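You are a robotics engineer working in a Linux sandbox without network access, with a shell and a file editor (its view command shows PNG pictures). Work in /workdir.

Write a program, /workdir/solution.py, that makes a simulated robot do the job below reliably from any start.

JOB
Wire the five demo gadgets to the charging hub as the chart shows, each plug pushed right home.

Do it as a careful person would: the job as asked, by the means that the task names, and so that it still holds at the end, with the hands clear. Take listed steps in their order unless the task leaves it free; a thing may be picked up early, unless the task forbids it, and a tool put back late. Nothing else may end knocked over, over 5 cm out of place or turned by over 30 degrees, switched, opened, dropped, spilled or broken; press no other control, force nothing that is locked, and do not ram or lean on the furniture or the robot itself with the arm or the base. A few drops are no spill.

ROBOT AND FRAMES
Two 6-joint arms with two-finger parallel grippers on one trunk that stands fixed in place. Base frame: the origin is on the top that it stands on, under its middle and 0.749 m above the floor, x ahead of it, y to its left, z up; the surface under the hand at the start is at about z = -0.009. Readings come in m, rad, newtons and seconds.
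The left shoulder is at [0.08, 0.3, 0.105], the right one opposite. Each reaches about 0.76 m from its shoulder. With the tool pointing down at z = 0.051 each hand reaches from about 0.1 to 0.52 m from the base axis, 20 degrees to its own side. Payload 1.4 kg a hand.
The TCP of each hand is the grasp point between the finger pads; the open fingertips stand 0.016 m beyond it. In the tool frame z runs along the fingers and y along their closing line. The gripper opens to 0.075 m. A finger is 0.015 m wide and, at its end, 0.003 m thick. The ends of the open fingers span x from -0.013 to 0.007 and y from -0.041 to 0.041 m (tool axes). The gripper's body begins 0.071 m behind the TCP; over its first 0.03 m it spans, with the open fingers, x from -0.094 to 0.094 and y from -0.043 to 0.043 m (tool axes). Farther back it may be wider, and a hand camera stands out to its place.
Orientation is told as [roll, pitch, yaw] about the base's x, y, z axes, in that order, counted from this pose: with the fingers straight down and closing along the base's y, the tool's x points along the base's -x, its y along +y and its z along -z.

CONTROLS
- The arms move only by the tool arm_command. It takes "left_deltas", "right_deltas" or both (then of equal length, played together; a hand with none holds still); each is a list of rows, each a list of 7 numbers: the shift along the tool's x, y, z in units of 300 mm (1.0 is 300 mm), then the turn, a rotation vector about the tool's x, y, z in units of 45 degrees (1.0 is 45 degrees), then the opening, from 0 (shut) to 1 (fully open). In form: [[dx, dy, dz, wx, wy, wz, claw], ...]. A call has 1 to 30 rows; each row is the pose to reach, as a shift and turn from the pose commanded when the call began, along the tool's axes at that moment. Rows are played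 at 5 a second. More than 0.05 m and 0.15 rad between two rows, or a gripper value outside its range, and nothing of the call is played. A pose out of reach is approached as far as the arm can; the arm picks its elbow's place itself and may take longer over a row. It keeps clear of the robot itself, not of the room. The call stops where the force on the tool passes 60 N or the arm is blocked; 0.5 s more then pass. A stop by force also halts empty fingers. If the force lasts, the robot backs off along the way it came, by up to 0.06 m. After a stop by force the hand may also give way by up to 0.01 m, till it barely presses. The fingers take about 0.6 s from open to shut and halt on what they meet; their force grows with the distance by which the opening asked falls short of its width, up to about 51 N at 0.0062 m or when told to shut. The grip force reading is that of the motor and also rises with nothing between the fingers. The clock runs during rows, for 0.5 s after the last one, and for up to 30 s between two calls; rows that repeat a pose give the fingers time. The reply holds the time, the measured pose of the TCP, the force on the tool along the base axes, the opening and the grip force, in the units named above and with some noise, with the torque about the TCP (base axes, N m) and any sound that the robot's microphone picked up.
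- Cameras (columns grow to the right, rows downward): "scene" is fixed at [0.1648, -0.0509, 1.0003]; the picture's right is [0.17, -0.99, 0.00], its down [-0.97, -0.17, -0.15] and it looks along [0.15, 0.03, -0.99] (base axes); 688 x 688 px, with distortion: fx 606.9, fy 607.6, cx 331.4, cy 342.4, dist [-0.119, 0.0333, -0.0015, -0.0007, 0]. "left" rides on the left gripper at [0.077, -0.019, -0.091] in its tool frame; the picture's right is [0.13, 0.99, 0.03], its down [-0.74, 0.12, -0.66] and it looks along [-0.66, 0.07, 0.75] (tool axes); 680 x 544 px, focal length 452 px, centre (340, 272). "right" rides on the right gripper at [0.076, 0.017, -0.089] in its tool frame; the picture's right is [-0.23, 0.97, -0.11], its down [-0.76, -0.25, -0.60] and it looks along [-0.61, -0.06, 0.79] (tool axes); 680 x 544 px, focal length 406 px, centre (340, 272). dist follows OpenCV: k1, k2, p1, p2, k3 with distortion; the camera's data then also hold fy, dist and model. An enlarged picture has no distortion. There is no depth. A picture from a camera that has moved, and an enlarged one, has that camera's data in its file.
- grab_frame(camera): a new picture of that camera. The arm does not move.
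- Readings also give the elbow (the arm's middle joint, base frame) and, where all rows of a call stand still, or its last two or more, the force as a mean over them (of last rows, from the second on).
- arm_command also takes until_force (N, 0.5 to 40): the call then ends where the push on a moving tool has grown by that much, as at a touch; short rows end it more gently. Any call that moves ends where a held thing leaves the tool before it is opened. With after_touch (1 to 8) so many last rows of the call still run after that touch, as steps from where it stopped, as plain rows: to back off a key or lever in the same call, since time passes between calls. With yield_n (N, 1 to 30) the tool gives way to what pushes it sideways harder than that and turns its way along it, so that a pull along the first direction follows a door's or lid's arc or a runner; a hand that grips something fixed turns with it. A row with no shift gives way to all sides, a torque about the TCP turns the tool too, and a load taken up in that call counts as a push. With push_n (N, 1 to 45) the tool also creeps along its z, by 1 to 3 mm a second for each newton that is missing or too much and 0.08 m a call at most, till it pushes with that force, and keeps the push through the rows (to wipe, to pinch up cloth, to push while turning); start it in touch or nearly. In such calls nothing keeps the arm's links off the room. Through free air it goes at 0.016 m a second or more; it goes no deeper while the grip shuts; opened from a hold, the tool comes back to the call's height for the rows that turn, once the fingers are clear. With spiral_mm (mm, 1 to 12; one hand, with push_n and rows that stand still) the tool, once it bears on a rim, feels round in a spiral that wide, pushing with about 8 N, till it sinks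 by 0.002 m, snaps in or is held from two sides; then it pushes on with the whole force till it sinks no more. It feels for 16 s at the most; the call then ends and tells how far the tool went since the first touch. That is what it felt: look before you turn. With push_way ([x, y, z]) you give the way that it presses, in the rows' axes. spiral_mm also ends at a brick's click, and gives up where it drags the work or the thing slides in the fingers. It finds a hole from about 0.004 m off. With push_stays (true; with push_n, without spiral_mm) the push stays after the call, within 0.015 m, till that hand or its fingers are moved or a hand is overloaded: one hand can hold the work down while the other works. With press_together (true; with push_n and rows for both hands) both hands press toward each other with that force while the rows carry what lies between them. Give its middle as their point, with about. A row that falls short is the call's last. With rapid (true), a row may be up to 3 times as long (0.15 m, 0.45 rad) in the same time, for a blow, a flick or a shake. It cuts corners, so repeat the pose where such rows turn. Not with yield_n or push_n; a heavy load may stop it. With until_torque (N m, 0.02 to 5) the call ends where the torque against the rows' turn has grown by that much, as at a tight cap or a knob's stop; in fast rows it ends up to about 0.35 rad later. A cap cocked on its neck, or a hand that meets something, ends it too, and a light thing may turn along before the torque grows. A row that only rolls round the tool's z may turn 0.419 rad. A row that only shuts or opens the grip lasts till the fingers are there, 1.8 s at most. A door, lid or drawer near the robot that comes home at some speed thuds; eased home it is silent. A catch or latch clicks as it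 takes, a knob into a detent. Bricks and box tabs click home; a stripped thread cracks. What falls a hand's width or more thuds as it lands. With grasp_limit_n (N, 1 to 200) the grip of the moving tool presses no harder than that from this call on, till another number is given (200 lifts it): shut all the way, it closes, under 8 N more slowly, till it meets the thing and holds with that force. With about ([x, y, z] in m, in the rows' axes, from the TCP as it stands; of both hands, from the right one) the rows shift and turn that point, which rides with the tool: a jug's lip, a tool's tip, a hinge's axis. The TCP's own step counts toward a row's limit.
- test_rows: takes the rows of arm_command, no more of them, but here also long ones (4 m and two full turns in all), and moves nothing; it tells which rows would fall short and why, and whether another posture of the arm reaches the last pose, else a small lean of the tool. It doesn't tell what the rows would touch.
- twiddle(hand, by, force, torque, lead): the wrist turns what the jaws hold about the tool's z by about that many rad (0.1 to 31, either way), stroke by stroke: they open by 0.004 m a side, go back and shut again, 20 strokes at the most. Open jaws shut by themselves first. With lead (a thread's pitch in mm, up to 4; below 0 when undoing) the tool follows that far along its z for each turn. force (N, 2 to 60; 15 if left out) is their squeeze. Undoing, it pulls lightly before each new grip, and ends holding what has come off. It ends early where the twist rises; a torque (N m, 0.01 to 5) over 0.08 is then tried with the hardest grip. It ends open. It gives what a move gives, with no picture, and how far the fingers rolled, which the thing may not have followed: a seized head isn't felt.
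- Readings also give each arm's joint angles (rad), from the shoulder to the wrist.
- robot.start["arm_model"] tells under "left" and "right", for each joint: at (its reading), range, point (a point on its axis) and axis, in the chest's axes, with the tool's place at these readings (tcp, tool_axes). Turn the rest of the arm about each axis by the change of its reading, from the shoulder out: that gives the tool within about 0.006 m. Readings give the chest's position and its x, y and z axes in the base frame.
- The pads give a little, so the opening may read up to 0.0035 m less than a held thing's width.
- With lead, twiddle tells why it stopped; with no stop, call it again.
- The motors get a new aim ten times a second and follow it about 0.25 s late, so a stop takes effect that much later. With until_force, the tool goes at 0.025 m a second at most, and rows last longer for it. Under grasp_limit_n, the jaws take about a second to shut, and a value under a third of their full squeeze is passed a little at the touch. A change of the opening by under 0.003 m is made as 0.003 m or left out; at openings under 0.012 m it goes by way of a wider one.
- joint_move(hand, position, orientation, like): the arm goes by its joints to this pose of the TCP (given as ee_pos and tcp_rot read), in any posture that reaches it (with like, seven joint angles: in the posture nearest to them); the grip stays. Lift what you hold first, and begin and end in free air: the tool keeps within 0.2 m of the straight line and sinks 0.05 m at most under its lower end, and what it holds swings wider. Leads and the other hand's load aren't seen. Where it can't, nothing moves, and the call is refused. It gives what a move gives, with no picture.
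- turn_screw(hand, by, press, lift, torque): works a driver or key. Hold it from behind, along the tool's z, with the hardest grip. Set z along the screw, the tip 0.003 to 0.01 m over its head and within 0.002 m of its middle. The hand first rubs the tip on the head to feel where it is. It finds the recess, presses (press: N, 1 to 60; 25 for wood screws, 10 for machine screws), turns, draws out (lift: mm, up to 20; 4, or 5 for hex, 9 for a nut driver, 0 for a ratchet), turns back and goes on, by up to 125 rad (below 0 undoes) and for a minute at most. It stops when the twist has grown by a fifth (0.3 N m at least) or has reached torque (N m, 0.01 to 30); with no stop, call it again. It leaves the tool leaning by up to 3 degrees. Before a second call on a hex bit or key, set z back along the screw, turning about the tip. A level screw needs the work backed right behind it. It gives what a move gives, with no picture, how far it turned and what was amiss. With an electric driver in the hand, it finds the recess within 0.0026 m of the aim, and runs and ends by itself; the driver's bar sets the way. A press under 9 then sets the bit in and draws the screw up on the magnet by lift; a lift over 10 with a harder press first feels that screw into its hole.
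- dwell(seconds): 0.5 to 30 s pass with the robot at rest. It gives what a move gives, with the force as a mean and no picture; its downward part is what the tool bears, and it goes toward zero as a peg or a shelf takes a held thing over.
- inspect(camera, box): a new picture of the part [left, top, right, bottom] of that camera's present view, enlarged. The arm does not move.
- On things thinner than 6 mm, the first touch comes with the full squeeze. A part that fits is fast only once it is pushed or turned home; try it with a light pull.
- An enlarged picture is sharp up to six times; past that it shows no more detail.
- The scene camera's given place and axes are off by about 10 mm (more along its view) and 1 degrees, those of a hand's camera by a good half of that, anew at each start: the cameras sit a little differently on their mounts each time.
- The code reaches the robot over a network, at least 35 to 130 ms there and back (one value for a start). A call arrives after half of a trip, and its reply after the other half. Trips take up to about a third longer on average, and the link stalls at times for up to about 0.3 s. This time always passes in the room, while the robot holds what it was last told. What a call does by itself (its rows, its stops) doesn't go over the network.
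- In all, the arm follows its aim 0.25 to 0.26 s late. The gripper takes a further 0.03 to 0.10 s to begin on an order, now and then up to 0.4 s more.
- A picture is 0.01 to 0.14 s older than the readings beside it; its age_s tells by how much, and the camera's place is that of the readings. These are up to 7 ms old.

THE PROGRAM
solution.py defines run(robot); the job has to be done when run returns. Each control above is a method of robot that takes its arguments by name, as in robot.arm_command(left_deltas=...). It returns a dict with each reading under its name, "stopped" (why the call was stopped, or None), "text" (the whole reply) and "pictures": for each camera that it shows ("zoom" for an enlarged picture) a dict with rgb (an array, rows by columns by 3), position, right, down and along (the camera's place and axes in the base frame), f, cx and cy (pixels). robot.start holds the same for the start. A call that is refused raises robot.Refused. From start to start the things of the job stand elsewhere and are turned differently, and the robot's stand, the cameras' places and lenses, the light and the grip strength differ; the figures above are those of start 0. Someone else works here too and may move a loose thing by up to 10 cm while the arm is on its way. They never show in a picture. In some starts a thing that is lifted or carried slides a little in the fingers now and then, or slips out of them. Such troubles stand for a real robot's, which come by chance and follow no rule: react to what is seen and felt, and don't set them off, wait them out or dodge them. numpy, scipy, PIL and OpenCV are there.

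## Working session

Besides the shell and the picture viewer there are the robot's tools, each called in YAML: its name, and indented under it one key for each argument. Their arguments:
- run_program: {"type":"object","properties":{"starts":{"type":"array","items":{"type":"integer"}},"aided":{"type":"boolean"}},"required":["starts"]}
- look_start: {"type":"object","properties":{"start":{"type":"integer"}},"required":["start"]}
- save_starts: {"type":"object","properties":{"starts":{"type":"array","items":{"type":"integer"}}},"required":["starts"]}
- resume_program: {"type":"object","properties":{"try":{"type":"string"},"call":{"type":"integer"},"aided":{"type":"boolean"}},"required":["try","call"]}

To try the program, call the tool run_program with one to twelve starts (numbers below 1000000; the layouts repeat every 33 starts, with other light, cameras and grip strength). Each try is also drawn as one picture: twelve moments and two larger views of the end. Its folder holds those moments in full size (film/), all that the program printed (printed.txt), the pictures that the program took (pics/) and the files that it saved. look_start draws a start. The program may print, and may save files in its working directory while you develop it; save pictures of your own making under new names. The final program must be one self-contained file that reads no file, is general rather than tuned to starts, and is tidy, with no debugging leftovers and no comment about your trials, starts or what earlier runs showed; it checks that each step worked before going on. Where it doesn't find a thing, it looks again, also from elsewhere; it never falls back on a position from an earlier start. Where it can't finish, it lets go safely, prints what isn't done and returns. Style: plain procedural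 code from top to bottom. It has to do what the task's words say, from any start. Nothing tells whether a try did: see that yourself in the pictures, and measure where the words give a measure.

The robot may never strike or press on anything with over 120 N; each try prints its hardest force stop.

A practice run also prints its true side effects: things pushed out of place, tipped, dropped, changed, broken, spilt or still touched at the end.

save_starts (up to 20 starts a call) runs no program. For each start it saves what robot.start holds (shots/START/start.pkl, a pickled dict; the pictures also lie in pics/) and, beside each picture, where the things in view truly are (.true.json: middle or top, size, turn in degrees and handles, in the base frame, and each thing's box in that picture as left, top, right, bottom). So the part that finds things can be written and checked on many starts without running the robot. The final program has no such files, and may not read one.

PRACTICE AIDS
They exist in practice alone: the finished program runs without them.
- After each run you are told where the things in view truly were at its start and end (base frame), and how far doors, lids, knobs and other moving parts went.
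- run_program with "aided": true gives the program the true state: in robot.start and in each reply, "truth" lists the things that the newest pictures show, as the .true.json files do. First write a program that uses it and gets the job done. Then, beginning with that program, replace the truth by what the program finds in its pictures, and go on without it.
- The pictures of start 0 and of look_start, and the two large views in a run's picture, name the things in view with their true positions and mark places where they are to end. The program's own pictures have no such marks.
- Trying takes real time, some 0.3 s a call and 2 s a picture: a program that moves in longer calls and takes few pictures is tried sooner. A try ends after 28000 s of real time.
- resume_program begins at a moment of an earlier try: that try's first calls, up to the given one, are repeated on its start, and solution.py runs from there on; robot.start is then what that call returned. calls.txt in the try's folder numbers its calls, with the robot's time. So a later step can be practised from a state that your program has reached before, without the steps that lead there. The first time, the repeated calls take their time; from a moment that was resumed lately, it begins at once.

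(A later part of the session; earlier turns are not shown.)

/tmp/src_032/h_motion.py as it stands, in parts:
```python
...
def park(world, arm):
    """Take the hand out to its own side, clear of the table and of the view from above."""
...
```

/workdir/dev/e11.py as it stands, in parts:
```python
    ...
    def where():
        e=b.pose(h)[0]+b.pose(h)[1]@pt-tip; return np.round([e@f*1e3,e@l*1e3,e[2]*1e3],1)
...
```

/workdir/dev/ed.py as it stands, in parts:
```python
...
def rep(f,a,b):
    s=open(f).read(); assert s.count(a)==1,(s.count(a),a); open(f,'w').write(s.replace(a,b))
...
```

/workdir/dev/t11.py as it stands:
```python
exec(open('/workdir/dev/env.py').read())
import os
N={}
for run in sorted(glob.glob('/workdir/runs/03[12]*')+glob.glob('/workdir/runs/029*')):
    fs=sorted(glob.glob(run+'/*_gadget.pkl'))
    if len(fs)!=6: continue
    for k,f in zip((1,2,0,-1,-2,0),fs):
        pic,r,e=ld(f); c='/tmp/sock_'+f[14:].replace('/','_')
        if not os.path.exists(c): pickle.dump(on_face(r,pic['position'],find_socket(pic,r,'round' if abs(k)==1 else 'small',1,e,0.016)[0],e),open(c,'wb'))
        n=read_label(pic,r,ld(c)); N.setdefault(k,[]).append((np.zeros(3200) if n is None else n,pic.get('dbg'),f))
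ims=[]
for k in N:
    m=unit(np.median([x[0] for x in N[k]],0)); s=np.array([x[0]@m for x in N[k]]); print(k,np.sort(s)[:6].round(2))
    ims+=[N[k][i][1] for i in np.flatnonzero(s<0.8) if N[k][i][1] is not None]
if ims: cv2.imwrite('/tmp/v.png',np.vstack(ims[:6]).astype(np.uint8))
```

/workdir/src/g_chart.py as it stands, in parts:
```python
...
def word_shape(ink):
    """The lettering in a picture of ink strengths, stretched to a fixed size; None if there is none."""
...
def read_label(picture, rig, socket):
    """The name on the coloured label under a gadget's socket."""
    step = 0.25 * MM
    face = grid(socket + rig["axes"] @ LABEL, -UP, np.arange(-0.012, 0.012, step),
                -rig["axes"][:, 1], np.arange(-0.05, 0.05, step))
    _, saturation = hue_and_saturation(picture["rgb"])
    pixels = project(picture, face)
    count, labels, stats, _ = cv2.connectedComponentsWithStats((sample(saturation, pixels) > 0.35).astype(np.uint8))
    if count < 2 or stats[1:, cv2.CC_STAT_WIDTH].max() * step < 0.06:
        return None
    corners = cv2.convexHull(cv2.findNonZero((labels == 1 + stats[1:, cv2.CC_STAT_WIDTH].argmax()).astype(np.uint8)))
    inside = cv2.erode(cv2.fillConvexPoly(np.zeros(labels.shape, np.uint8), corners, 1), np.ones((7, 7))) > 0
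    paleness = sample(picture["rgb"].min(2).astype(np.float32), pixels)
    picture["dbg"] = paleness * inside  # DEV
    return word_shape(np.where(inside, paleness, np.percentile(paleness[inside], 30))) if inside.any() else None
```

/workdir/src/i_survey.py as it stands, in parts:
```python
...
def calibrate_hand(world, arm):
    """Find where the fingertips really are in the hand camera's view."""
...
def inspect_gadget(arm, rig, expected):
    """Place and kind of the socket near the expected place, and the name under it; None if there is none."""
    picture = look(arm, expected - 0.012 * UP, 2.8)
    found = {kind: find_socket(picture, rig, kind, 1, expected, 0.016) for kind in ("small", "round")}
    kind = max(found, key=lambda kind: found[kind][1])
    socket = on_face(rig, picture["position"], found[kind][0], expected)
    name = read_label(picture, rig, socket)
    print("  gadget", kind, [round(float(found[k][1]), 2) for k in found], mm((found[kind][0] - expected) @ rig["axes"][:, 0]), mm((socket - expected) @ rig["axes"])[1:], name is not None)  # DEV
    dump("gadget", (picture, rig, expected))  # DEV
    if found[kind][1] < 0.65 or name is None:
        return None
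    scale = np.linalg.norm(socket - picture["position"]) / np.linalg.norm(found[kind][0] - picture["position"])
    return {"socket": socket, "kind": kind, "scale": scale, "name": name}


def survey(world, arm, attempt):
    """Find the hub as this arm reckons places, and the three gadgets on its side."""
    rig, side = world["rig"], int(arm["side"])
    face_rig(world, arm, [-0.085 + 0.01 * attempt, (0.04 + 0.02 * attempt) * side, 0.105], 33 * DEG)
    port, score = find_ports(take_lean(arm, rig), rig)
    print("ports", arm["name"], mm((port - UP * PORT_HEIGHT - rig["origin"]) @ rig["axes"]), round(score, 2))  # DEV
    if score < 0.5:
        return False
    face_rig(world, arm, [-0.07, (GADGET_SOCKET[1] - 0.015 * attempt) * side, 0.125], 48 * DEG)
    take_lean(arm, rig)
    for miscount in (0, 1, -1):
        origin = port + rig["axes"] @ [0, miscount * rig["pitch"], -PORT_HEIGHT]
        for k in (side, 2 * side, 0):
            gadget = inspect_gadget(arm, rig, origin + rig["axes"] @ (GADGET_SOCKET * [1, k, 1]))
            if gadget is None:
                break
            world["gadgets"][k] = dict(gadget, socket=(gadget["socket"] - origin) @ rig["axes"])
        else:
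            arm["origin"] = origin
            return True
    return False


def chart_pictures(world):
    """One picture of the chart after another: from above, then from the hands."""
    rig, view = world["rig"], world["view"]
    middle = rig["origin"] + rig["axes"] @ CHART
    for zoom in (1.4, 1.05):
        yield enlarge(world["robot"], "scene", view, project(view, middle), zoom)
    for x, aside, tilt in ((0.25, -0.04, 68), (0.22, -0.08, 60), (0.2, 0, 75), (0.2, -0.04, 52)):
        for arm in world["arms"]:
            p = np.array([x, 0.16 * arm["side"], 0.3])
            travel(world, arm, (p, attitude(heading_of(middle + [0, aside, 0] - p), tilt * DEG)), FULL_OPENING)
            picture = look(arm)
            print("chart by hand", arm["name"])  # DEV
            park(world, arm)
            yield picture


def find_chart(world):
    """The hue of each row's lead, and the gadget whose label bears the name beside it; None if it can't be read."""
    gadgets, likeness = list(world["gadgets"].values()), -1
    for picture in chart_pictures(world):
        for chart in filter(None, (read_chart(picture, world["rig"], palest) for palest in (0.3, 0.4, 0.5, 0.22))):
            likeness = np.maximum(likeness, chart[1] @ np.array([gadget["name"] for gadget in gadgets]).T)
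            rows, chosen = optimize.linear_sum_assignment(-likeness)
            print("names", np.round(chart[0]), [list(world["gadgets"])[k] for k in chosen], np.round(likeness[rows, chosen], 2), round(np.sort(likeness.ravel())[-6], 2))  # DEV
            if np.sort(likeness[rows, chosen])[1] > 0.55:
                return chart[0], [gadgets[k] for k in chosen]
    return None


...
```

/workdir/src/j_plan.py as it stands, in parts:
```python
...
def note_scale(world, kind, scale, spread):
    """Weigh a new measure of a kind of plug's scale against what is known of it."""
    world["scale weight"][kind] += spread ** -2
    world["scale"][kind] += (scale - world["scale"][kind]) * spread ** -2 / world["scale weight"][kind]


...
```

```bash
cd /workdir && cat src/k_act.py
```

```text
# ---------------------------------------------------------------- taking and laying down

def set_fingers(arm, opening):
    play(arm, [arm["aim"]] * 3, opening)


def roll_of(pose):
    return np.arctan2(pose[1][2, 1], pose[1][2, 2])


def grasp_pose(step, pose):
    """The hand's pose on a plug that lies so, following its slope and roll as far as the table and the plan allow."""
    roll, slope, heading = Rotation.from_matrix(pose[1]).as_euler("xyz")
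    planned = roll_of(step["spot"])
    roll = planned if abs(planned) > DEG else np.clip(roll, -22 * DEG, 22 * DEG) * (abs(roll) < 62 * DEG)
    R = Rotation.from_euler("xyz", [roll, np.clip(slope, -3 * DEG, 10 * DEG), heading]).as_matrix()
    p, R = chain((pose[0], R), step["grip"])
    return p - step["arm"]["overreach"] * np.cross(R[:, 1], UP), R


def spot_plug(world, arm, job, expected):
    """Pose of the job's plug under the hovering hand; None if it isn't there."""
    picture = look(arm, expected[0], 1.5)
    masks = colour_masks(picture["rgb"], world["hues"], 0.13)
    spot = thickest_spot(picture, masks[job["lead"]], masks.sum(0) - masks[job["lead"]], expected[0], 0.045)
    dump("spot", (picture, world["hues"], job, plug_size(world, job["kind"]), expected))  # DEV
    if spot is None:
        print("  no spot")  # DEV
        return None

    def best_fit(kind):
        best, spread = (None, None, 0), np.r_[0.02, 0.02, 0.01, np.array([12, 6, 15]) * DEG]
        for roll in (0, 30, -30) if kind == "round" else (0, 90, 45, -45):
            if best[2] < 0.78:
                R = expected[1] @ turn([roll * DEG, 0, 0])
                fit = fit_plug(picture, world["hues"][job["lead"]], plug_size(world, kind), (spot, R), (expected[0], R), spread)
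                best = fit if fit[2] > best[2] * 1.12 else best
        return best

    own, other = best_fit(job["kind"]), other_end(world, job)
    rival = 0 if other["done"] else best_fit(other["kind"])[2]
    if own[2]: print("  spot", mm((own[0] - expected[0]) @ expected[1], 0), dg(turn_vector(expected[1].T @ own[1]), 0), own[2], rival)  # DEV
    return None if own[2] < 0.25 or rival > max(own[2] + 0.1, 0.78) else own[:2]


def across_width(world, arm, kind):
    """Whether the fingers have closed on a plug's width; a round one may be held by its edges too."""
    return -0.0015 < arm["gap"] + PAD_GIVE - plug_size(world, kind)[1] < (0.003 if kind == "round" else 0.0015)


def unrolled(R):
    """A held plug's axes, rolled so that its width lies along the fingers' closing line."""
    return R @ turn([np.arctan2(R[1, 2], R[1, 1]), 0, 0])


def held_plug(world, arm, job, held):
    """Pose of the plug in the hand's frame, starting from where it was; None if the fingers don't hold it."""
    kind, size = job["kind"], plug_size(world, job["kind"])
    if not across_width(world, arm, kind):
        print("  gap wrong", mm(arm["gap"]))  # DEV
        return None
    picture = look(arm, place_of(arm, arm["lean"] @ FINGER_HEEL), 3.2)
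    hand = picture["p"], picture["R"]
    by_edges = kind == "round" and arm["gap"] > size[1]
    start = chain(hand, (held[0], held[1] @ turn([45 * DEG * by_edges, 0, 0])))
    spread = np.r_[0.005, 0.002, 0.004, np.array([12 if kind == "round" else 5, 8, 3]) * DEG]
    *pose, agreement = fit_plug(picture, world["hues"][job["lead"]], size, start, start, spread, gripper_mask(picture, 0.001))
    dump("held", (picture, world["hues"][job["lead"]], size, start))  # DEV
    if agreement < 0.28:
        print("  held poor", agreement)  # DEV
        return None
    p, R = chain(inverse(hand), pose)
    eye, scale = arm["camera"]["position"] + arm["camera shift"], world["scale"][kind]
    if abs(R[1, 2]) < 0.05:
        # Held flat, the plug lies midway between the fingers; where it seems to lie aside, its size is misjudged.
        note_scale(world, kind, scale * (1 + np.clip(p[1] / eye[1], -0.05, 0.05)), 0.3 * MM / abs(eye[1]))
    held = eye + (p - eye) * world["scale"][kind] / scale, unrolled(R) if kind == "round" else R
    print("  held", mm(heel_and_tilt(held)[0]), dg(turn_vector(R.T @ FINGERS_DOWN)), agreement, "gap", mm(arm["gap"]), round(world["scale"][kind], 3))  # DEV
    return held


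def heel_and_tilt(held):
    """The fingers' heel in the frame of the plug that they hold, and how far they lean along it."""
    p, R = inverse(held)
    return p + R @ FINGER_HEEL, np.arctan2(R[0, 2], -R[2, 2])


def grip_error(held, grip):
    """How far the plug sits from where it should in the fingers; up to 1 is good."""
    (heel, tilt), (right_heel, right_tilt) = heel_and_tilt(held), heel_and_tilt(inverse(grip))
    along, _, up = heel - right_heel
    return max(along / 0.0035, -along / 0.004, up / 0.0022, abs(held[1][1, 2]) / 0.3,
               (right_tilt - tilt) / (8 * DEG), (tilt - right_tilt) / (46 * DEG - right_tilt))


def take_plug(world, job, step, pose):
    """Close the fingers on the plug's body with their tips on the table. Returns its pose in the hand, or None."""
    arm, grip, exactly, kind = step["arm"], step["grip"], step["action"] == "plug in", job["kind"]
    for tolerance in (1, 1.3, np.inf):
        size, grasp = plug_size(world, kind), grasp_pose(step, pose)
        way = line(arm["aim"], grasp, 0.02) + [(grasp[0] - 0.008 * UP, grasp[1]), raised(grasp)]
        if min(joint_margin(arm, *each) for each in way) < 0.02 or not can_follow(arm, way):
            print("  out of reach")  # DEV
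            note_failure(job, step["action"] + arm["name"])
            return None
        close_in(arm, grasp, size[1] + FINGER_PLAY)
        picture = look(arm, pose[0], 2.6)
        spread = np.r_[0.006, 0.006, 0.006, np.array([6, 3, 4]) * DEG]
        before = pose  # DEV
        *pose, agreement = fit_plug(picture, world["hues"][job["lead"]], size, pose, pose, spread, gripper_mask(picture, 0.001))
        print("  refit", mm((pose[0] - before[0]) @ before[1]), dg(turn_vector(before[1].T @ pose[1])), agreement); dump("refit", (picture, world["hues"][job["lead"]], size, before))  # DEV
        grasp = grasp_pose(step, pose)
        if agreement < 0.2 or joint_margin(arm, *grasp) < 0.02:
            return None
        lower(arm, grasp, 0.0015)
        set_fingers(arm, 0)
        hand, held = (arm["p"], arm["R"]), chain(inverse(grasp), pose)
        if not exactly and 0.0055 < arm["gap"] < size[1] + 0.003:
            if not across_width(world, arm, kind): print("  gap odd", mm(arm["gap"]), dg(roll_of(pose)))  # DEV
            return held
        if across_width(world, arm, kind):
            move(arm, hand[0] + 0.03 * UP, step=0.012)
            held = held[0], unrolled(held[1])
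            seen = held_plug(world, arm, job, held)
            if seen:
                arm["overreach"] += 0.5 * np.clip(heel_and_tilt(seen)[0][0] + HEEL_BEHIND[kind], -0.005, 0.005)
            if not seen or grip_error(seen, grip) < tolerance:
                return seen or held
            lower(arm, hand, -0.001)
            pose = chain((arm["p"], arm["R"]), seen)
        elif abs(arm["gap"] + PAD_GIVE - size[2]) < 0.001:
            print("  gap edge")  # DEV
            note_failure(job, "rolled")
            return None
        else: print("  gap", mm(arm["gap"])); dump("badgap", look(arm, place_of(arm, FINGER_HEEL), 2.5))  # DEV
        set_fingers(arm, size[1] + FINGER_PLAY)
    return None


def take_cord(world, arm, job, spot, grip):
    """Close the fingers on the job's cord near this spot."""
    picture = look(arm, spot[0], 1.5)
    across = np.arange(-35, 35.1, 0.5)
    area = patch(spot[0], heading_of(spot[1][:, 0]), np.arange(-4, 5), across)
    mask = colour_masks(picture["rgb"], [world["hues"][job["lead"]]])[0]
    cover = ndimage.gaussian_filter1d(sample(mask, project(picture, area)).mean(0), 3)
    best = np.argmax(cover - 0.005 * np.abs(across))
    print("  cord at", across[best], round(float(cover[best]), 2))  # DEV
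    if cover[best] < 0.3:
        return False
    grasp = chain((area[4, best], spot[1]), grip)
    close_in(arm, grasp, 0.018)
    lower(arm, grasp, 0.02)
    set_fingers(arm, 0)
    print("  cord gap", mm(arm["gap"]))  # DEV
    return 0.0005 < arm["gap"] < 0.005


def let_go(arm):
    """Open the fingers a little and draw them back along their length."""
    set_fingers(arm, max(arm["gap"] + 0.01, 0.016))
    move(arm, arm["aim"][0] - 0.03 * arm["aim"][1][:, 2], step=0.01)


def lay_down(world, arm, pose, height):
    """Carry what the hand holds at this height to the pose, and leave it on the table."""
    if travel(world, arm, (pose[0] + 0.02 * UP, pose[1]), height=height):
        lower(arm, pose, 0.02)
    let_go(arm)


def lay_plug(world, arm, pose, grip, height):
    """Lay a plug down from behind, so that its cord trails in line with it."""
    ahead = chain(pose, inverse(grip))[1][:, 0]
    starts = [(pose[0] - run * ahead + 0.03 * UP, pose[1]) for run in (0.07, 0.05, 0.03)]
    start = next((start for start in starts if strain(world, arm, start) < 0.7 and within_reach(world, arm, start)), None)
    if start:
        travel(world, arm, start, height=height)
    lay_down(world, arm, pose, 0.03 if start else height)


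def lay_flat(world, job, step, held):
    """Lay the plug at its new place, with the hand rolled over so that the plug settles on a broad face."""
    arm, roll, rolls = step["arm"], roll_of(chain(step["grip"], held)), []
    if job["kind"] != "round" and not across_width(world, arm, job["kind"]):
        way = -np.sign(roll) if abs(roll) < 70 * DEG else (-1) ** job["turns"]
        rolls = [55 * way, 35 * way, -55 * way]
    for angle in rolls + [0]:
        grip = chain((np.zeros(3), turn([angle * DEG, 0, 0])), step["grip"])
        pose = laying_pose(world, arm, step["places"], grip)[1]
        if pose and (not angle or within_reach(world, arm, pose)):
            print("  lay flat", angle)  # DEV
            return lay_plug(world, arm, pose, grip, 0.055)


def put_back(world, job, step):
    """Lay a plug that didn't go in where it can be taken again."""
    arm, grip = step["arm"], step["grip"]
    pose = laying_pose(world, arm, laying_places(world, job), grip)[1]
    lay_plug(world, arm, pose if pose and within_reach(world, arm, pose) else chain(step["spot"], grip), grip, CARRY_HEIGHT)


# ---------------------------------------------------------------- plugging in

def plugging_pose(world, arm, job, held, tip_place):
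    """The tool's pose that holds the plug square to the sockets with its tip here, and that tip in the tool's frame.

    The hand leans back a little more where it would meet a tall gadget before the plug is home.
    """
    size, (heel, tilt) = plug_size(world, job["kind"]), heel_and_tilt(held)
    needed = np.interp(size[0] / 2 - heel[0], *TILT_AT_TALL_GADGET) * (job["kind"] == "small")
    axes = world["rig"]["axes"] @ turn([0, -np.clip(needed - tilt, 0, 3 * DEG), 0])
    tip = chain((np.zeros(3), arm["lean"]), chain(held, (np.array([size[0] / 2 + size[4], 0, 0]), np.eye(3))))
    return chain((tip_place, axes), inverse(tip)), tip[0]


def sighting_offset(world, arm, job, held):
    """Where to set the plug's tip on the face so that the camera sees the socket over the plug, between the fingers."""
    size = plug_size(world, job["kind"])
    eye = (arm["camera"]["position"] + arm["camera shift"] - held[0]) @ held[1]
    notch = np.array([0, 0, (size[2] + SOCKET_SIZE[job["kind"]][1]) / 2 + 0.0018])
    stretch = (size[0] / 2 + size[4] - eye[0]) / (size[0] / 2 - np.array([0, 0.01, 0]) - eye[0])
    return world["rig"]["axes"] @ ((eye + (notch - eye) * stretch) * [0, -1, -1])


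def pass_loops(world, arm, job):
    """Carry the plug round the finished loops that lie over its cord, so that it doesn't wrap them."""
    if any(lies_under(world, job, lead) for lead in finished_leads(world)):
        rig = world["rig"]
        start = in_rig(world, arm["p"])[1]
        for v in (0.7 * start + 0.3 * job["socket"][1], 0.25 * start + 0.75 * np.clip(job["socket"][1], -0.1, 0.1)):
            p = np.maximum(rig["origin"] + rig["axes"] @ [-0.2, v, 0.05], [0.15, -1, -1])
            pose = p, attitude(heading_of(outward(arm, p)), 35 * DEG)
            if cord_reaches(world, job, p, -0.03) and strain(world, arm, pose) < 0.7 and within_reach(world, arm, pose):
                print("  around")  # DEV
                travel(world, arm, pose, height=p[2])


def first_look(world, arm, job, held):
    """Hold the plug aside and find its socket. Returns the plug's pose in the hand, the socket and the camera's place."""
    rig, kind, aside = world["rig"], job["kind"], -np.sign(arm["camera"]["position"][1])
    expected, best = arm["origin"] + rig["axes"] @ job["socket"], (0.63, None, None)
    for offset in ([-35, 24 * aside, 13 if kind == "large" else 20], [-35, -26 * aside, 30], [-45, 10 * aside, 40],
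                   [-30, 40 * aside, 25]):
        travel(world, arm, plugging_pose(world, arm, job, held, expected + rig["axes"] @ offset * MM)[0])
        take_lean(arm, rig)
        seen = held_plug(world, arm, job, held)
        if seen is None and arm["gap"] < 0.006:
            break
        picture = look(arm, expected, 3.5)
        socket, score = find_socket(picture, rig, kind, world["scale"][kind], expected, 0.017)
        print("  socket", mm((socket - expected) @ rig["axes"]), round(float(score), 2)); dump("first", (picture, rig, kind, world["scale"][kind], expected))  # DEV
        if score < 0.8:
            socket = on_face(rig, picture["position"], socket, expected)
        confirmed = best[1] is not None and np.linalg.norm(((socket - best[1]) @ rig["axes"])[1:]) < 0.006
        best = max(best, (score, socket, picture["position"]), key=lambda sighting: sighting[0])
        if seen and (best[0] > 0.75 or confirmed):
            return (seen, *best[1:])
    return (seen, *best[1:]) if best[1] is not None else (None, None, None)


def sight_socket(world, arm, job, held, socket, eye):
    """Set the plug's tip on the face under the socket, and find the socket anew from there.

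    None if something holds the hand back.
    """
    rig, kind = world["rig"], job["kind"]
    log = []  # DEV
    for _ in range(5):
        pose, tip = plugging_pose(world, arm, job, held, socket + sighting_offset(world, arm, job, held))
        error = poke(arm, pose, tip, rig["axes"][:, 0]) @ rig["axes"]
        socket = on_face(rig, eye, socket, place_of(arm, tip))
        log.append(mm(error))  # DEV
        if (np.abs(error) < [0.002, 0.0012, 0.0012]).all() or np.linalg.norm(error) > 0.025:
            break
    print("  sight", *log)  # DEV
    if np.linalg.norm(error) > 0.01:
        return None
    picture = look(arm, socket - 0.008 * UP, 3.2)
    p, R = chain((picture["p"], picture["R"]), held)
    body = cv2.convexHull(project(picture, p + body_points(plug_size(world, kind)) @ R.T).astype(np.int32))
    hidden = cv2.fillConvexPoly(gripper_mask(picture, 0.0004), body, 1)
    seen, score = find_socket(picture, rig, kind, world["scale"][kind], socket, 0.006, hidden)
    print("  close", mm((seen - socket) @ rig["axes"]), round(float(score), 2)); dump("close", (picture, rig, kind, world["scale"][kind], socket, seen, held))  # DEV
    return seen if score > 0.56 else socket


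def push_home(world, arm, job, held, target):
    """Set the plug's tip on the target, wiggle it in and push. Returns "home", "stuck" or "missed"."""
    axes = world["rig"]["axes"]
    inward, left, _ = axes.T
    pose, tip = plugging_pose(world, arm, job, held, target)

    def depth():
        return (place_of(arm, tip) - target) @ inward

    def push(*efforts):
        aims = []
        for ahead, aside, nod in efforts:
            R = turn(-left * nod * DEG) @ pose[1]
            resting = target + arm["lag"] + depth() * inward - R @ tip, R
            aims.append(wound_up(arm, resting, tip, ahead * inward + aside * left))
        play(arm, through([arm["aim"]] + aims))
        log.append((efforts[len(efforts) // 2][0], *mm((place_of(arm, tip) - target) @ axes)))  # DEV

    log = []  # DEV
    for count in range(6):
        error = poke(arm, pose, tip, inward) @ axes
        log.append(mm(error))  # DEV
        if error[0] > 0.0012 or (np.abs(error[1:]) < np.array([1.0, 0.5]) * (1 + 0.15 * count) * MM).all():
            break
    print("  poke", *log); log = []  # DEV
    snaps, rim = arm["heard"].count("snap"), np.clip(error[0], -0.0008, 0) + 0.001
    push(*[(2, sway, 0) for sway in SWAYS], *[(force, 0, 0) for force in (5, 8, 11, 14, 14)])
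    for force in PUSHES + (None,):
        push((6, 0, 0), (2, 0, 0))
        if arm["heard"].count("snap") > snaps or depth() < rim or force is None:
            break
        nod = 3 * (force > PUSHES[0])
        push((force / 2, 0, -nod), (force, 0, -nod), (force, 1.5, nod), (force, -1.5, nod), (PUSHES[0], 0, 0))
    outcome = "home" if arm["heard"].count("snap") > snaps else "stuck" if force is None else "missed"
    print("  push", outcome, *log, spy(world, arm, job, outcome))  # DEV
    push((0, 0, 0))
    for force in (6, 12, 18, 24):
        if outcome != "home" and depth() > rim - 0.0005:
            push((-force / 2, 0, 0), (-force, 1, 0), (-force, -1, 0), (-force, 0, 0))
            print("  pulled", mm(depth()))  # DEV
    return outcome


def plug_in(world, arm, job, held, grip):
    """Bring the held plug to its socket and push it home."""
    arm["lag"] = world["rig"]["axes"] @ USUAL_LAG
    pass_loops(world, arm, job)
    for heights in TRIAL_HEIGHTS:
        held, socket, eye = first_look(world, arm, job, held)
        if not held or grip_error(held, grip) > 1.8:
            break
        socket = sight_socket(world, arm, job, held, socket, eye)
        if socket is None:
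            break
        for height in heights:
            outcome = push_home(world, arm, job, held, socket + UP * height * MM)
            if outcome == "home":
                return True
            if outcome == "stuck":
                break
        move(arm, arm["p"] - 0.03 * world["rig"]["axes"][:, 0], arm["R"], 0.01)
    return False


def carry_out(world, job, step):
    """Do one planned step, and note where it failed."""
    arm, grip, action = step["arm"], step["grip"], step["action"]
    arm["lean"] = np.eye(3)
    note_failure(job, action + arm["name"])
    if not travel(world, arm, hover_pose(chain(step["spot"], grip)), 0.03):
        return
    if action == "tug":
        held = take_cord(world, arm, job, step["spot"], grip)
    else:
        end = other_end(world, job) if action == "drag" else job
        pose = spot_plug(world, arm, end, step["spot"])
        if pose is None or (action == "plug in" and job["kind"] != "round" and abs(roll_of(pose)) > 38 * DEG):
            note_failure(end, "rolled" if pose else "not there")
            return
        held = take_plug(world, end, step, pose)
    if not held:
        let_go(arm)
    elif action in ("tug", "drag"):
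        lay_down(world, arm, step["lay"], 0.035)
    elif action == "shift":
        lay_flat(world, job, step, held)
        job["misses"] = [miss for miss in job["misses"] if miss[1] != "rolled"]
    elif grip_error(held, grip) < 1.6 and plug_in(world, arm, job, held, grip):
        job["done"] = True
        let_go(arm)
    elif arm["gap"] > 0.0005:
        put_back(world, job, step)
```

```bash
cd /workdir && cat src/h_motion.py && cat dev/ed.py dev/env.py dev/t4.py && python3 dev/t11.py
```

```text
# ---------------------------------------------------------------- moving about

def obstacles(world, arm):
    """Boxes to keep the hand out of, each a pose with its lowest and highest corner."""
    base = UP * world["table"], np.diag([1.0, arm["side"], 1.0])
    boxes = [(base, *box) for box in STAND_BOXES]
    if "rig" in world:
        rig = world["rig"]
        frame, half = (rig["origin"], rig["axes"]), 2.6 * rig["pitch"]
        boxes += [(frame, *box) for box in RIG_BOXES + [([0, -half, -1], [0.06, half, HUB_HEIGHT])]]
        for job in world["jobs"]:
            if job["done"]:
                boxes.append((frame, job["socket"] - [0.04, 0.008, 1], job["socket"] + [0, 0.008, 0.005]))
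    return boxes


def clearance(world, arm, poses, gap):
    """For each pose, the least distance between the hand and the obstacles."""
    p, R = map(np.array, zip(*poses))
    eye = arm["camera"]["position"] + arm["camera shift"] - 0.012 * arm["camera"]["along"]
    finger = FINGER_BALLS + [0, gap / 2, 0, 0]
    balls = np.vstack([finger, finger * [1, -1, 1, 1], HAND_BALLS, np.r_[eye, 0.018], np.r_[arm["wrist"], 0.04]])
    centres = p[:, None] + balls[:, :3] @ R.transpose(0, 2, 1)
    wrist = centres[:, -1:]
    motor, forearm = wrist + 0.065 * outward(arm, wrist) + 0.02 * UP, wrist - 0.08 * outward(arm, wrist) + 0.08 * UP
    centres, radii = np.hstack([centres, motor, forearm]), np.r_[balls[:, 3], 0.045, 0.04]
    least = np.full(len(p), np.inf)
    for (origin, axes), low, high in obstacles(world, arm):
        local = (centres - origin) @ axes
        beyond = np.maximum(low - local, local - high)
        distance = np.linalg.norm(np.maximum(beyond, 0), axis=2) + np.minimum(beyond.max(2), 0)
        least = np.minimum(least, (distance - radii).min(1))
    return least


def raised(pose, height=CARRY_HEIGHT):
    return np.maximum(pose[0], [-np.inf, -np.inf, height]), pose[1]


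def outward(arm, point):
    return unit((point - arm["base"]) * [1, 1, 0])


def routes(world, arm, goal, height=CARRY_HEIGHT):
    """Ways that rise, cross to above the goal and come down; the one that keeps the hand clearest first."""
    start, end = raised(arm["aim"], height), raised(goal, height)
    middle = np.array([0.26, 0.1 * arm["side"], 0.0])
    inward = [(p + np.clip(middle - p, -0.06, 0.06) * [1, 1, 0], R) for p, R in (start, end)]
    ways = []
    for stops in ([], inward[:1], inward[1:], inward, [(p + 0.04 * UP, R) for p, R in inward]):
        points = [start] + stops + [end]
        poses = [pose for a, b in zip(points, points[1:]) for pose in swing(arm, a, b, 0.035)]
        if min(joint_margin(arm, *pose) for pose in poses) > 0 or not stops:
            tight = np.maximum(0.03 - clearance(world, arm, poses, arm["gap"]), 0)
            ways.append((tight.max() + 0.002 * len(stops), poses))
    if min(r[0] for r in ways) > 0.028: print("TIGHT ROUTE", mm([r[0] for r in ways]))  # DEV
    ways.sort(key=lambda way: way[0])
    return [line(arm["aim"], start, 0.025) + across + line(end, goal, 0.02)
            for tight, across in ways if tight <= max(ways[0][0], 0.028)]


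def within_reach(world, arm, pose):
    """Whether the robot lets the hand go to the pose, even a little lower and nearer to itself."""
    goal = pose[0] - 0.012 * outward(arm, pose[0]) - [0.006, 0, 0.01], pose[1]
    return any(can_follow(arm, way) for way in routes(world, arm, goal))


def get_clear(world, arm):
    """Take a short step in whichever way the robot allows, when the arm is too near its body to go on."""
    p, R = arm["aim"]
    steps = [(p + 0.035 * turn(UP * way * DEG) @ outward(arm, p) + rise * UP, turn(UP * swivel) @ R)
             for rise in (0.025, 0.005) for swivel in (0, 0.3, -0.3) for way in (0, 50, -50, 100, -100)]
    room = np.minimum(clearance(world, arm, [(p, R)] + steps, arm["gap"]), 0.005)
    for step, after in zip(steps, room[1:]):
        if after >= room[0] and can_follow(arm, line((p, R), step, 0.045)):
            return move(arm, *step, 0.045)


def travel(world, arm, goal, opening=None, height=CARRY_HEIGHT):
    """Go to the goal by the first route that the robot allows. False if the hand didn't get there."""
    for _ in range(3):
        ways = routes(world, arm, goal, height)
        way = next((way for way in ways if can_follow(arm, way)), None)
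        if way or can_follow(arm, ways[0][:len(ways[0]) // 2]) or not get_clear(world, arm):
            return play(arm, way or ways[0], opening)
        print("GOT CLEAR")  # DEV
    return False


def park(world, arm):
    """Take the hand out to its own side, clear of the table and of the view from above."""
    goal = np.array([0.17, 0.5 * arm["side"], 0.15]), attitude(0.5 * arm["side"], 0.2)
    for height in (CARRY_HEIGHT, 0.13, 0.16):
        if np.linalg.norm(arm["p"] - goal[0]) > 0.03:
            travel(world, arm, goal, height=height)
            if np.linalg.norm(arm["p"] - goal[0]) > 0.015:
                print("PARK OFF", mm(arm["p"] - goal[0]))  # DEV
                arm["aim"] = arm["p"], arm["R"]


def place_of(arm, point):
    return arm["p"] + arm["R"] @ point


def close_in(arm, pose, opening):
    """Come to just over a grasp, allowing for how far the hand hangs under its aim."""
    move(arm, pose[0] + UP * (0.02 + max(arm["aim"][0][2] - arm["p"][2], 0)), pose[1], 0.012, opening)


def lower(arm, pose, beyond):
    """Let the fingertips down to this pose and so much beyond, or until something stops them."""
    goal = pose[0] + pose[1] @ FINGER_HEEL - beyond * UP
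    p = arm["aim"][0] + (arm["aim"][1] - pose[1]) @ FINGER_HEEL
    log = []  # DEV
    for count in range(16):
        error = goal - place_of(arm, FINGER_HEEL)
        over_it = count > 1 or np.linalg.norm(error[:2]) < max(0.002, -error[2] - 0.014)
        p = p + error * [0.8, 0.8, 0] + UP * over_it * np.clip(0.6 * error[2], -0.006, -0.003)
        move(arm, p, pose[1], 0.005)
        height = (place_of(arm, FINGER_HEEL) - goal)[2]
        log.append(mm(place_of(arm, FINGER_HEEL) - goal))  # DEV
        stalled = over_it and count > 0 and height > -error[2] - 0.0007
        if height < 0 or arm["p"][2] - p[2] > (0.007 if stalled else 0.019):
            break
    print("  lower", log[0], [x[2] for x in log], log[-1], mm(arm["p"][2] - p[2]))  # DEV


def wound_up(arm, pose, point, force):
    """The aim that winds up the joints' springs so that a point of the tool, held at this pose, pushes with this force."""
    q = joint_angles(arm, *pose)
    if q is None:
        return pose
    places = np.array([chain(tool_pose(arm, q + change), (point, np.eye(3)))[0] for change in 1e-5 * np.eye(8, 7)])
    levers = (places[:7] - places[7]) / 1e-5
    low, high = arm["range"].T
    return tool_pose(arm, np.clip(q + levers @ force / JOINT_STIFFNESS, low + 0.02, high - 0.02))


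def through(poses):
    return [pose for start, end in zip(poses, poses[1:]) for pose in line(start, end, 0.025)]


def poke(arm, pose, tip, way):
    """Back off, run in to the pose and lean on what is there. Returns how far the tip ends from its place."""
    p, R = pose[0] + arm["lag"], pose[1]
    run_in = [(p - way * back * MM, R) for back in (16, 16, 10, 5, 2, 0)]
    play(arm, through([arm["aim"]] + run_in + [wound_up(arm, (p, R), tip, force * way) for force in (1, 2)]))
    error = place_of(arm, tip) - pose[0] - R @ tip
    arm["lag"] = arm["lag"] - 0.55 * np.clip(error - way * (error @ way), -0.004, 0.004)
    return error
K,J,H,A,L=('/workdir/src/'+x+'.py' for x in ('k_act','j_plan','h_motion','a_head','l_run'))
def rep(f,a,b):
    s=open(f).read(); assert s.count(a)==1,(s.count(a),a); open(f,'w').write(s.replace(a,b))
def redef(f,name,new):
    s=open(f).read(); i=s.index('def '+name+'('); j=s.find('\n\n\n',i); j=len(s) if j<0 else j
    open(f,'w').write(s[:i]+new.strip('\n')+s[j:]+('\n' if j==len(s) else ''))
import glob,pickle,sys,json,time
for f in sorted(glob.glob('/workdir/src/*.py')): exec(compile(open(f).read(),f,'exec'))
sys.path.insert(0,'/workdir/dev')
from mont import mont
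np.set_printoptions(precision=4,suppress=True,linewidth=200)
def mm(v, d=1): return np.round(np.asarray(v,float) * 1000, d).tolist()
def dg(v, d=1): return np.round(np.degrees(v), d).tolist()
def dump(*a): pass
S17=[0,2,5,7,11,14,18,21,25,27,29,31]
def D17(s): return pickle.load(open(f'/workdir/runs/017_start{s}/D.pkl','rb'))
def bgr(x): return np.ascontiguousarray(np.clip(x,0,255).astype(np.uint8)[...,::-1]) if x.ndim==3 else cv2.cvtColor(np.clip(x,0,255).astype(np.uint8),cv2.COLOR_GRAY2BGR)
def loadpic(run,n):
    f=glob.glob(f'/workdir/runs/{run}/pics/{n:03d}_*.png')[0]
    d={k:(np.array(v) if isinstance(v,list) else v) for k,v in json.load(open(f[:-4]+'.json')).items()}
    d['rgb']=cv2.imread(f)[...,::-1].copy(); return d
def gridlines(im,rows,cols,st=20):
    im=bgr(im); tol=abs(rows[1]-rows[0])*600
    for v in range(-600,600,st):
        i=np.argmin(abs(rows*1000-v))
        if abs(rows[i]*1000-v)<tol: im[i,::4]=(0,255,255); cv2.putText(im,str(v),(0,int(i)-2),0,0.4,(0,0,255),1)
        j=np.argmin(abs(cols*1000-v))
        if abs(cols[j]*1000-v)<tol: im[::4,j]=(0,255,255); cv2.putText(im,str(v),(int(j)+1,10),0,0.35,(0,0,255),1)
    return im
def sub(f,a,b):
    f='/workdir/src/'+f if '/' not in f else f
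    s=open(f).read(); assert s.count(a)==1,(f,a,s.count(a)); open(f,'w').write(s.replace(a,b,1))
def arms0(s=0):
    class Rb: start=pickle.load(open(f'/workdir/shots/{s}/start.pkl','rb'))
    return [make_arm(Rb,n) for n in('left','right')]
def P(run,pat): return sorted(glob.glob(f'/workdir/runs/{run}/*_{pat}.pkl'))
def ld(f): return pickle.load(open(f,'rb'))
def drawfit(pic,label=''):
    im=bgr(pic['rgb'])
    if isinstance(pic.get('dbg'),tuple) and len(pic['dbg'])==4:
        px,tg,cl,g=pic['dbg']
        for a,c,e in zip(px,cl,g): cv2.circle(im,tuple(np.round(a).astype(int).tolist()),3,(0,255,0) if c and abs(e)<0.25 else (0,255,255) if c else (0,0,255),-1)
    elif isinstance(pic.get('dbg'),tuple):
        for a in project(pic,pic['dbg'][0]): cv2.circle(im,tuple(np.round(a).astype(int).tolist()),2,(0,0,255),-1)
    im=im[::-1,::-1].copy(); cv2.putText(im,label,(8,40),0,1.3,(0,255,255),3); return im
def between(f,a,b,new):
    f='/workdir/src/'+f; s=open(f).read(); i=s.index(a); j=s.index(b,i) if b else len(s); open(f,'w').write(s[:i]+new+s[j:])
"""t4.py RUN n ... : redo look_from_above + plan on table dumps and draw"""
exec(open('/workdir/dev/env.py').read())
COL='yrgbp'
can_follow=lambda *a:True
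def load_world(run,n):
    f=[f for f in P(run,'table') if int(f.split('/')[-1][:4])<=n][-1]; w=ld(f)
    w['arms']=[dict(a,aim=(np.array([0.17,0.5*a['side'],0.15]),attitude(0.5*a['side'],0.2)),gap=0.03) for a in arms0(int(run.split('start')[1])%33)]; w['layers']=lead_layers(w['tiles'],w['rig'],w['hues']); w['plugs']=[[] for _ in range(5)]
    for j in w['jobs']: j.setdefault('plug',None); j['misses']=[m for m in j['misses'] if isinstance(m[1],str) and int(run[:3])>28]
    note_plugs(w,w['layers'],w['tiles'][0]['position']); return w
def show(w,label,plan=True):
    S=1.25; im=cv2.resize(bgr(mosaic(w['tiles'],TABLE_MAP)),None,fx=S,fy=S,interpolation=cv2.INTER_CUBIC); px=lambda p:tuple((table_cells(p)*S).astype(int).tolist())
    pend=[j for j in w['jobs'] if not j['done']]; loose=[j['lead'] for j in pend if j['kind']=='large']
    for j in pend:
        if j['plug']: cv2.putText(im,j['kind'][0].upper()+('?' if not j['plug']['score'] else ''),px(j['plug']['centre']),0,0.5,(255,255,255),1)
    pend=[j for j in pend if its_turn(w,j) or hemmed_in(w,j)]
    if pend and plan:
        j=min(pend,key=lambda j:awkwardness(w,j)); t=time.time(); st=j['plug'] and plan_step(w,j)
        print(label,*['%s%s %.1f<%s'%(COL[k['lead']],k['kind'][0],awkwardness(w,k),''.join(COL[l] for l in range(5) if l!=k['lead'] and k['plug'] and lies_under(w,k,l))) for k in pend],'=>',COL[j['lead']],st and (st['action'],st['arm']['name'],round(float(st['cost']),2),dg(roll_of(st['spot']))),round(time.time()-t,1))
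        if j['plug']:
            for q in j['plug']['cord']: cv2.circle(im,px(q),1,(255,255,255),-1)
        if st and 'lay' in st:
            pl=chain(st['lay'],inverse(st['grip'])); cv2.line(im,px(st['spot'][0]),px(pl[0]),(0,0,0),1); cv2.arrowedLine(im,px(pl[0]),px(pl[0]+0.025*pl[1][:,0]),(255,255,0),2)
    c=px(w['rig']['origin']); im=np.pad(im,((100,100),(100,100),(0,0)))[c[1]+30:c[1]+430,c[0]+100-375:c[0]+100+375].copy(); cv2.putText(im,label,(5,390),0,0.7,(0,255,255),2); return im
if __name__=='__main__':
    ims=[]
    for a in sys.argv[1:]:
        if 'start' in a: run=a
        else: ims.append(show(load_world(run,int(a)),run[9:]+' '+a))
    ims+=[ims[0]*0]*(len(ims)%2); cv2.imwrite('/tmp/v.png',np.vstack([np.hstack(ims[i:i+2]) for i in range(0,len(ims),2)]))
1 [-0.12 -0.12  0.98  0.99  0.99  0.99]
2 [0.98 0.98 0.99 0.99 0.99 0.99]
0 [0.09 0.1  0.1  0.17 0.79 0.98]
-1 [0.97 0.97 0.97 0.98 0.98 0.98]
-2 [0.09 0.96 0.98 0.98 0.98 0.98]
```

```bash
cd /workdir && python3 - <<'E'
exec(open('dev/ed.py').read())
G='/workdir/src/g_chart.py'; I='/workdir/src/i_survey.py'
rep(G,'''    picture["dbg"] = paleness * inside  # DEV
    return word_shape(np.where(inside, paleness, np.percentile(paleness[inside], 30))) if inside.any() else None''',
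'''    ink = cv2.morphologyEx(cv2.GaussianBlur(paleness, (0, 0), 0.7), cv2.MORPH_TOPHAT, np.ones((13, 13)))
    picture["dbg"] = paleness * inside  # DEV
    return word_shape(np.where(inside, ink, np.percentile(ink[inside], 30))) if inside.any() else None''')
rep(I,'''    return {"socket": socket, "kind": kind, "scale": scale, "name": name}''','''    return {"socket": socket, "kind": kind, "scale": scale, "names": [name]}''')
rep(I,'''            world["gadgets"][k] = dict(gadget, socket=(gadget["socket"] - origin) @ rig["axes"])''',
'''            names = gadget["names"] + world["gadgets"].get(k, {}).get("names", [])
            world["gadgets"][k] = dict(gadget, socket=(gadget["socket"] - origin) @ rig["axes"], names=names)''')
rep(I,'''            likeness = np.maximum(likeness, chart[1] @ np.array([gadget["name"] for gadget in gadgets]).T)''',
'''            seen = [[np.max(np.dot(gadget["names"], name)) for gadget in gadgets] for name in chart[1]]
            likeness = np.maximum(likeness, seen)''')
E
python3 dev/t11.py
```

```text
1 [0.98 0.99 0.99 0.99 0.99 0.99]
2 [0.98 0.98 0.99 0.99 0.99 0.99]
0 [0.1  0.1  0.1  0.16 0.77 0.98]
-1 [0.96 0.96 0.97 0.98 0.99 0.99]
-2 [0.07 0.97 0.98 0.98 0.98 0.99]
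```

View /tmp/v.png

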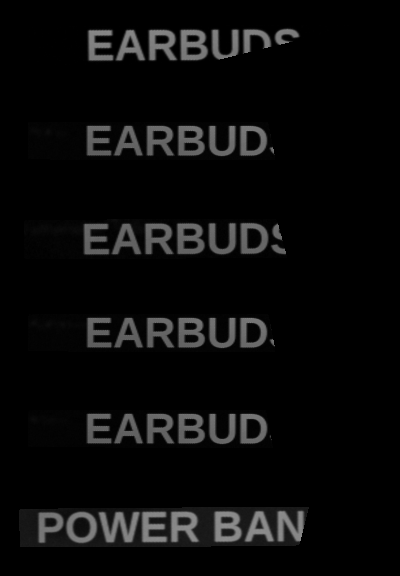

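```bash
cd /workdir && python3 - <<'E'
exec(open('dev/ed.py').read())
I='/workdir/src/i_survey.py'
rep(I,'''    for arm in world["arms"]:
        if not calibrate_hand(world, arm):
            return f"the {arm['name']} hand's fingertips"
        if not any(survey(world, arm, attempt) for attempt in range(4)):
            return "the sockets"
        park(world, arm)
    for gadget in world["gadgets"].values():
        note_scale(world, gadget["kind"], gadget["scale"], 0.025)
    chart = find_chart(world)
    if chart is None:
        return "the chart"
''','''    for again in (False, True):
        for arm in world["arms"]:
            if not again and not calibrate_hand(world, arm):
                return f"the {arm['name']} hand's fingertips"
            if not any(survey(world, arm, attempt) for attempt in range(again, 4)):
                return "the sockets"
            park(world, arm)
        chart = find_chart(world)
        if chart:
            break
    else:
        return "the chart"
    for gadget in world["gadgets"].values():
        note_scale(world, gadget["kind"], gadget["scale"], 0.025)
''')
E
python3 dev/t4.py 032_start7 295 329 032_start27 795 822
```

```text
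7 295 rl 2.0< gr 2.6< bl 2.2<yp ps 1.1<yg => p ('shift', 'right', 2.21, 12.0) 1.3
7 329 rl 2.0< gr 2.6< bl 1.1<yg pl -3.2<yg ps -3.5<yg => p ('shift', 'left', 2.71, 21.0) 2.0
27 795 rs 2.0< => r ('tug', 'right', 4.37, 0.0) 1.5
27 822 rl 2.1< => r ('tug', 'right', 4.42, 0.0) 0.8
```

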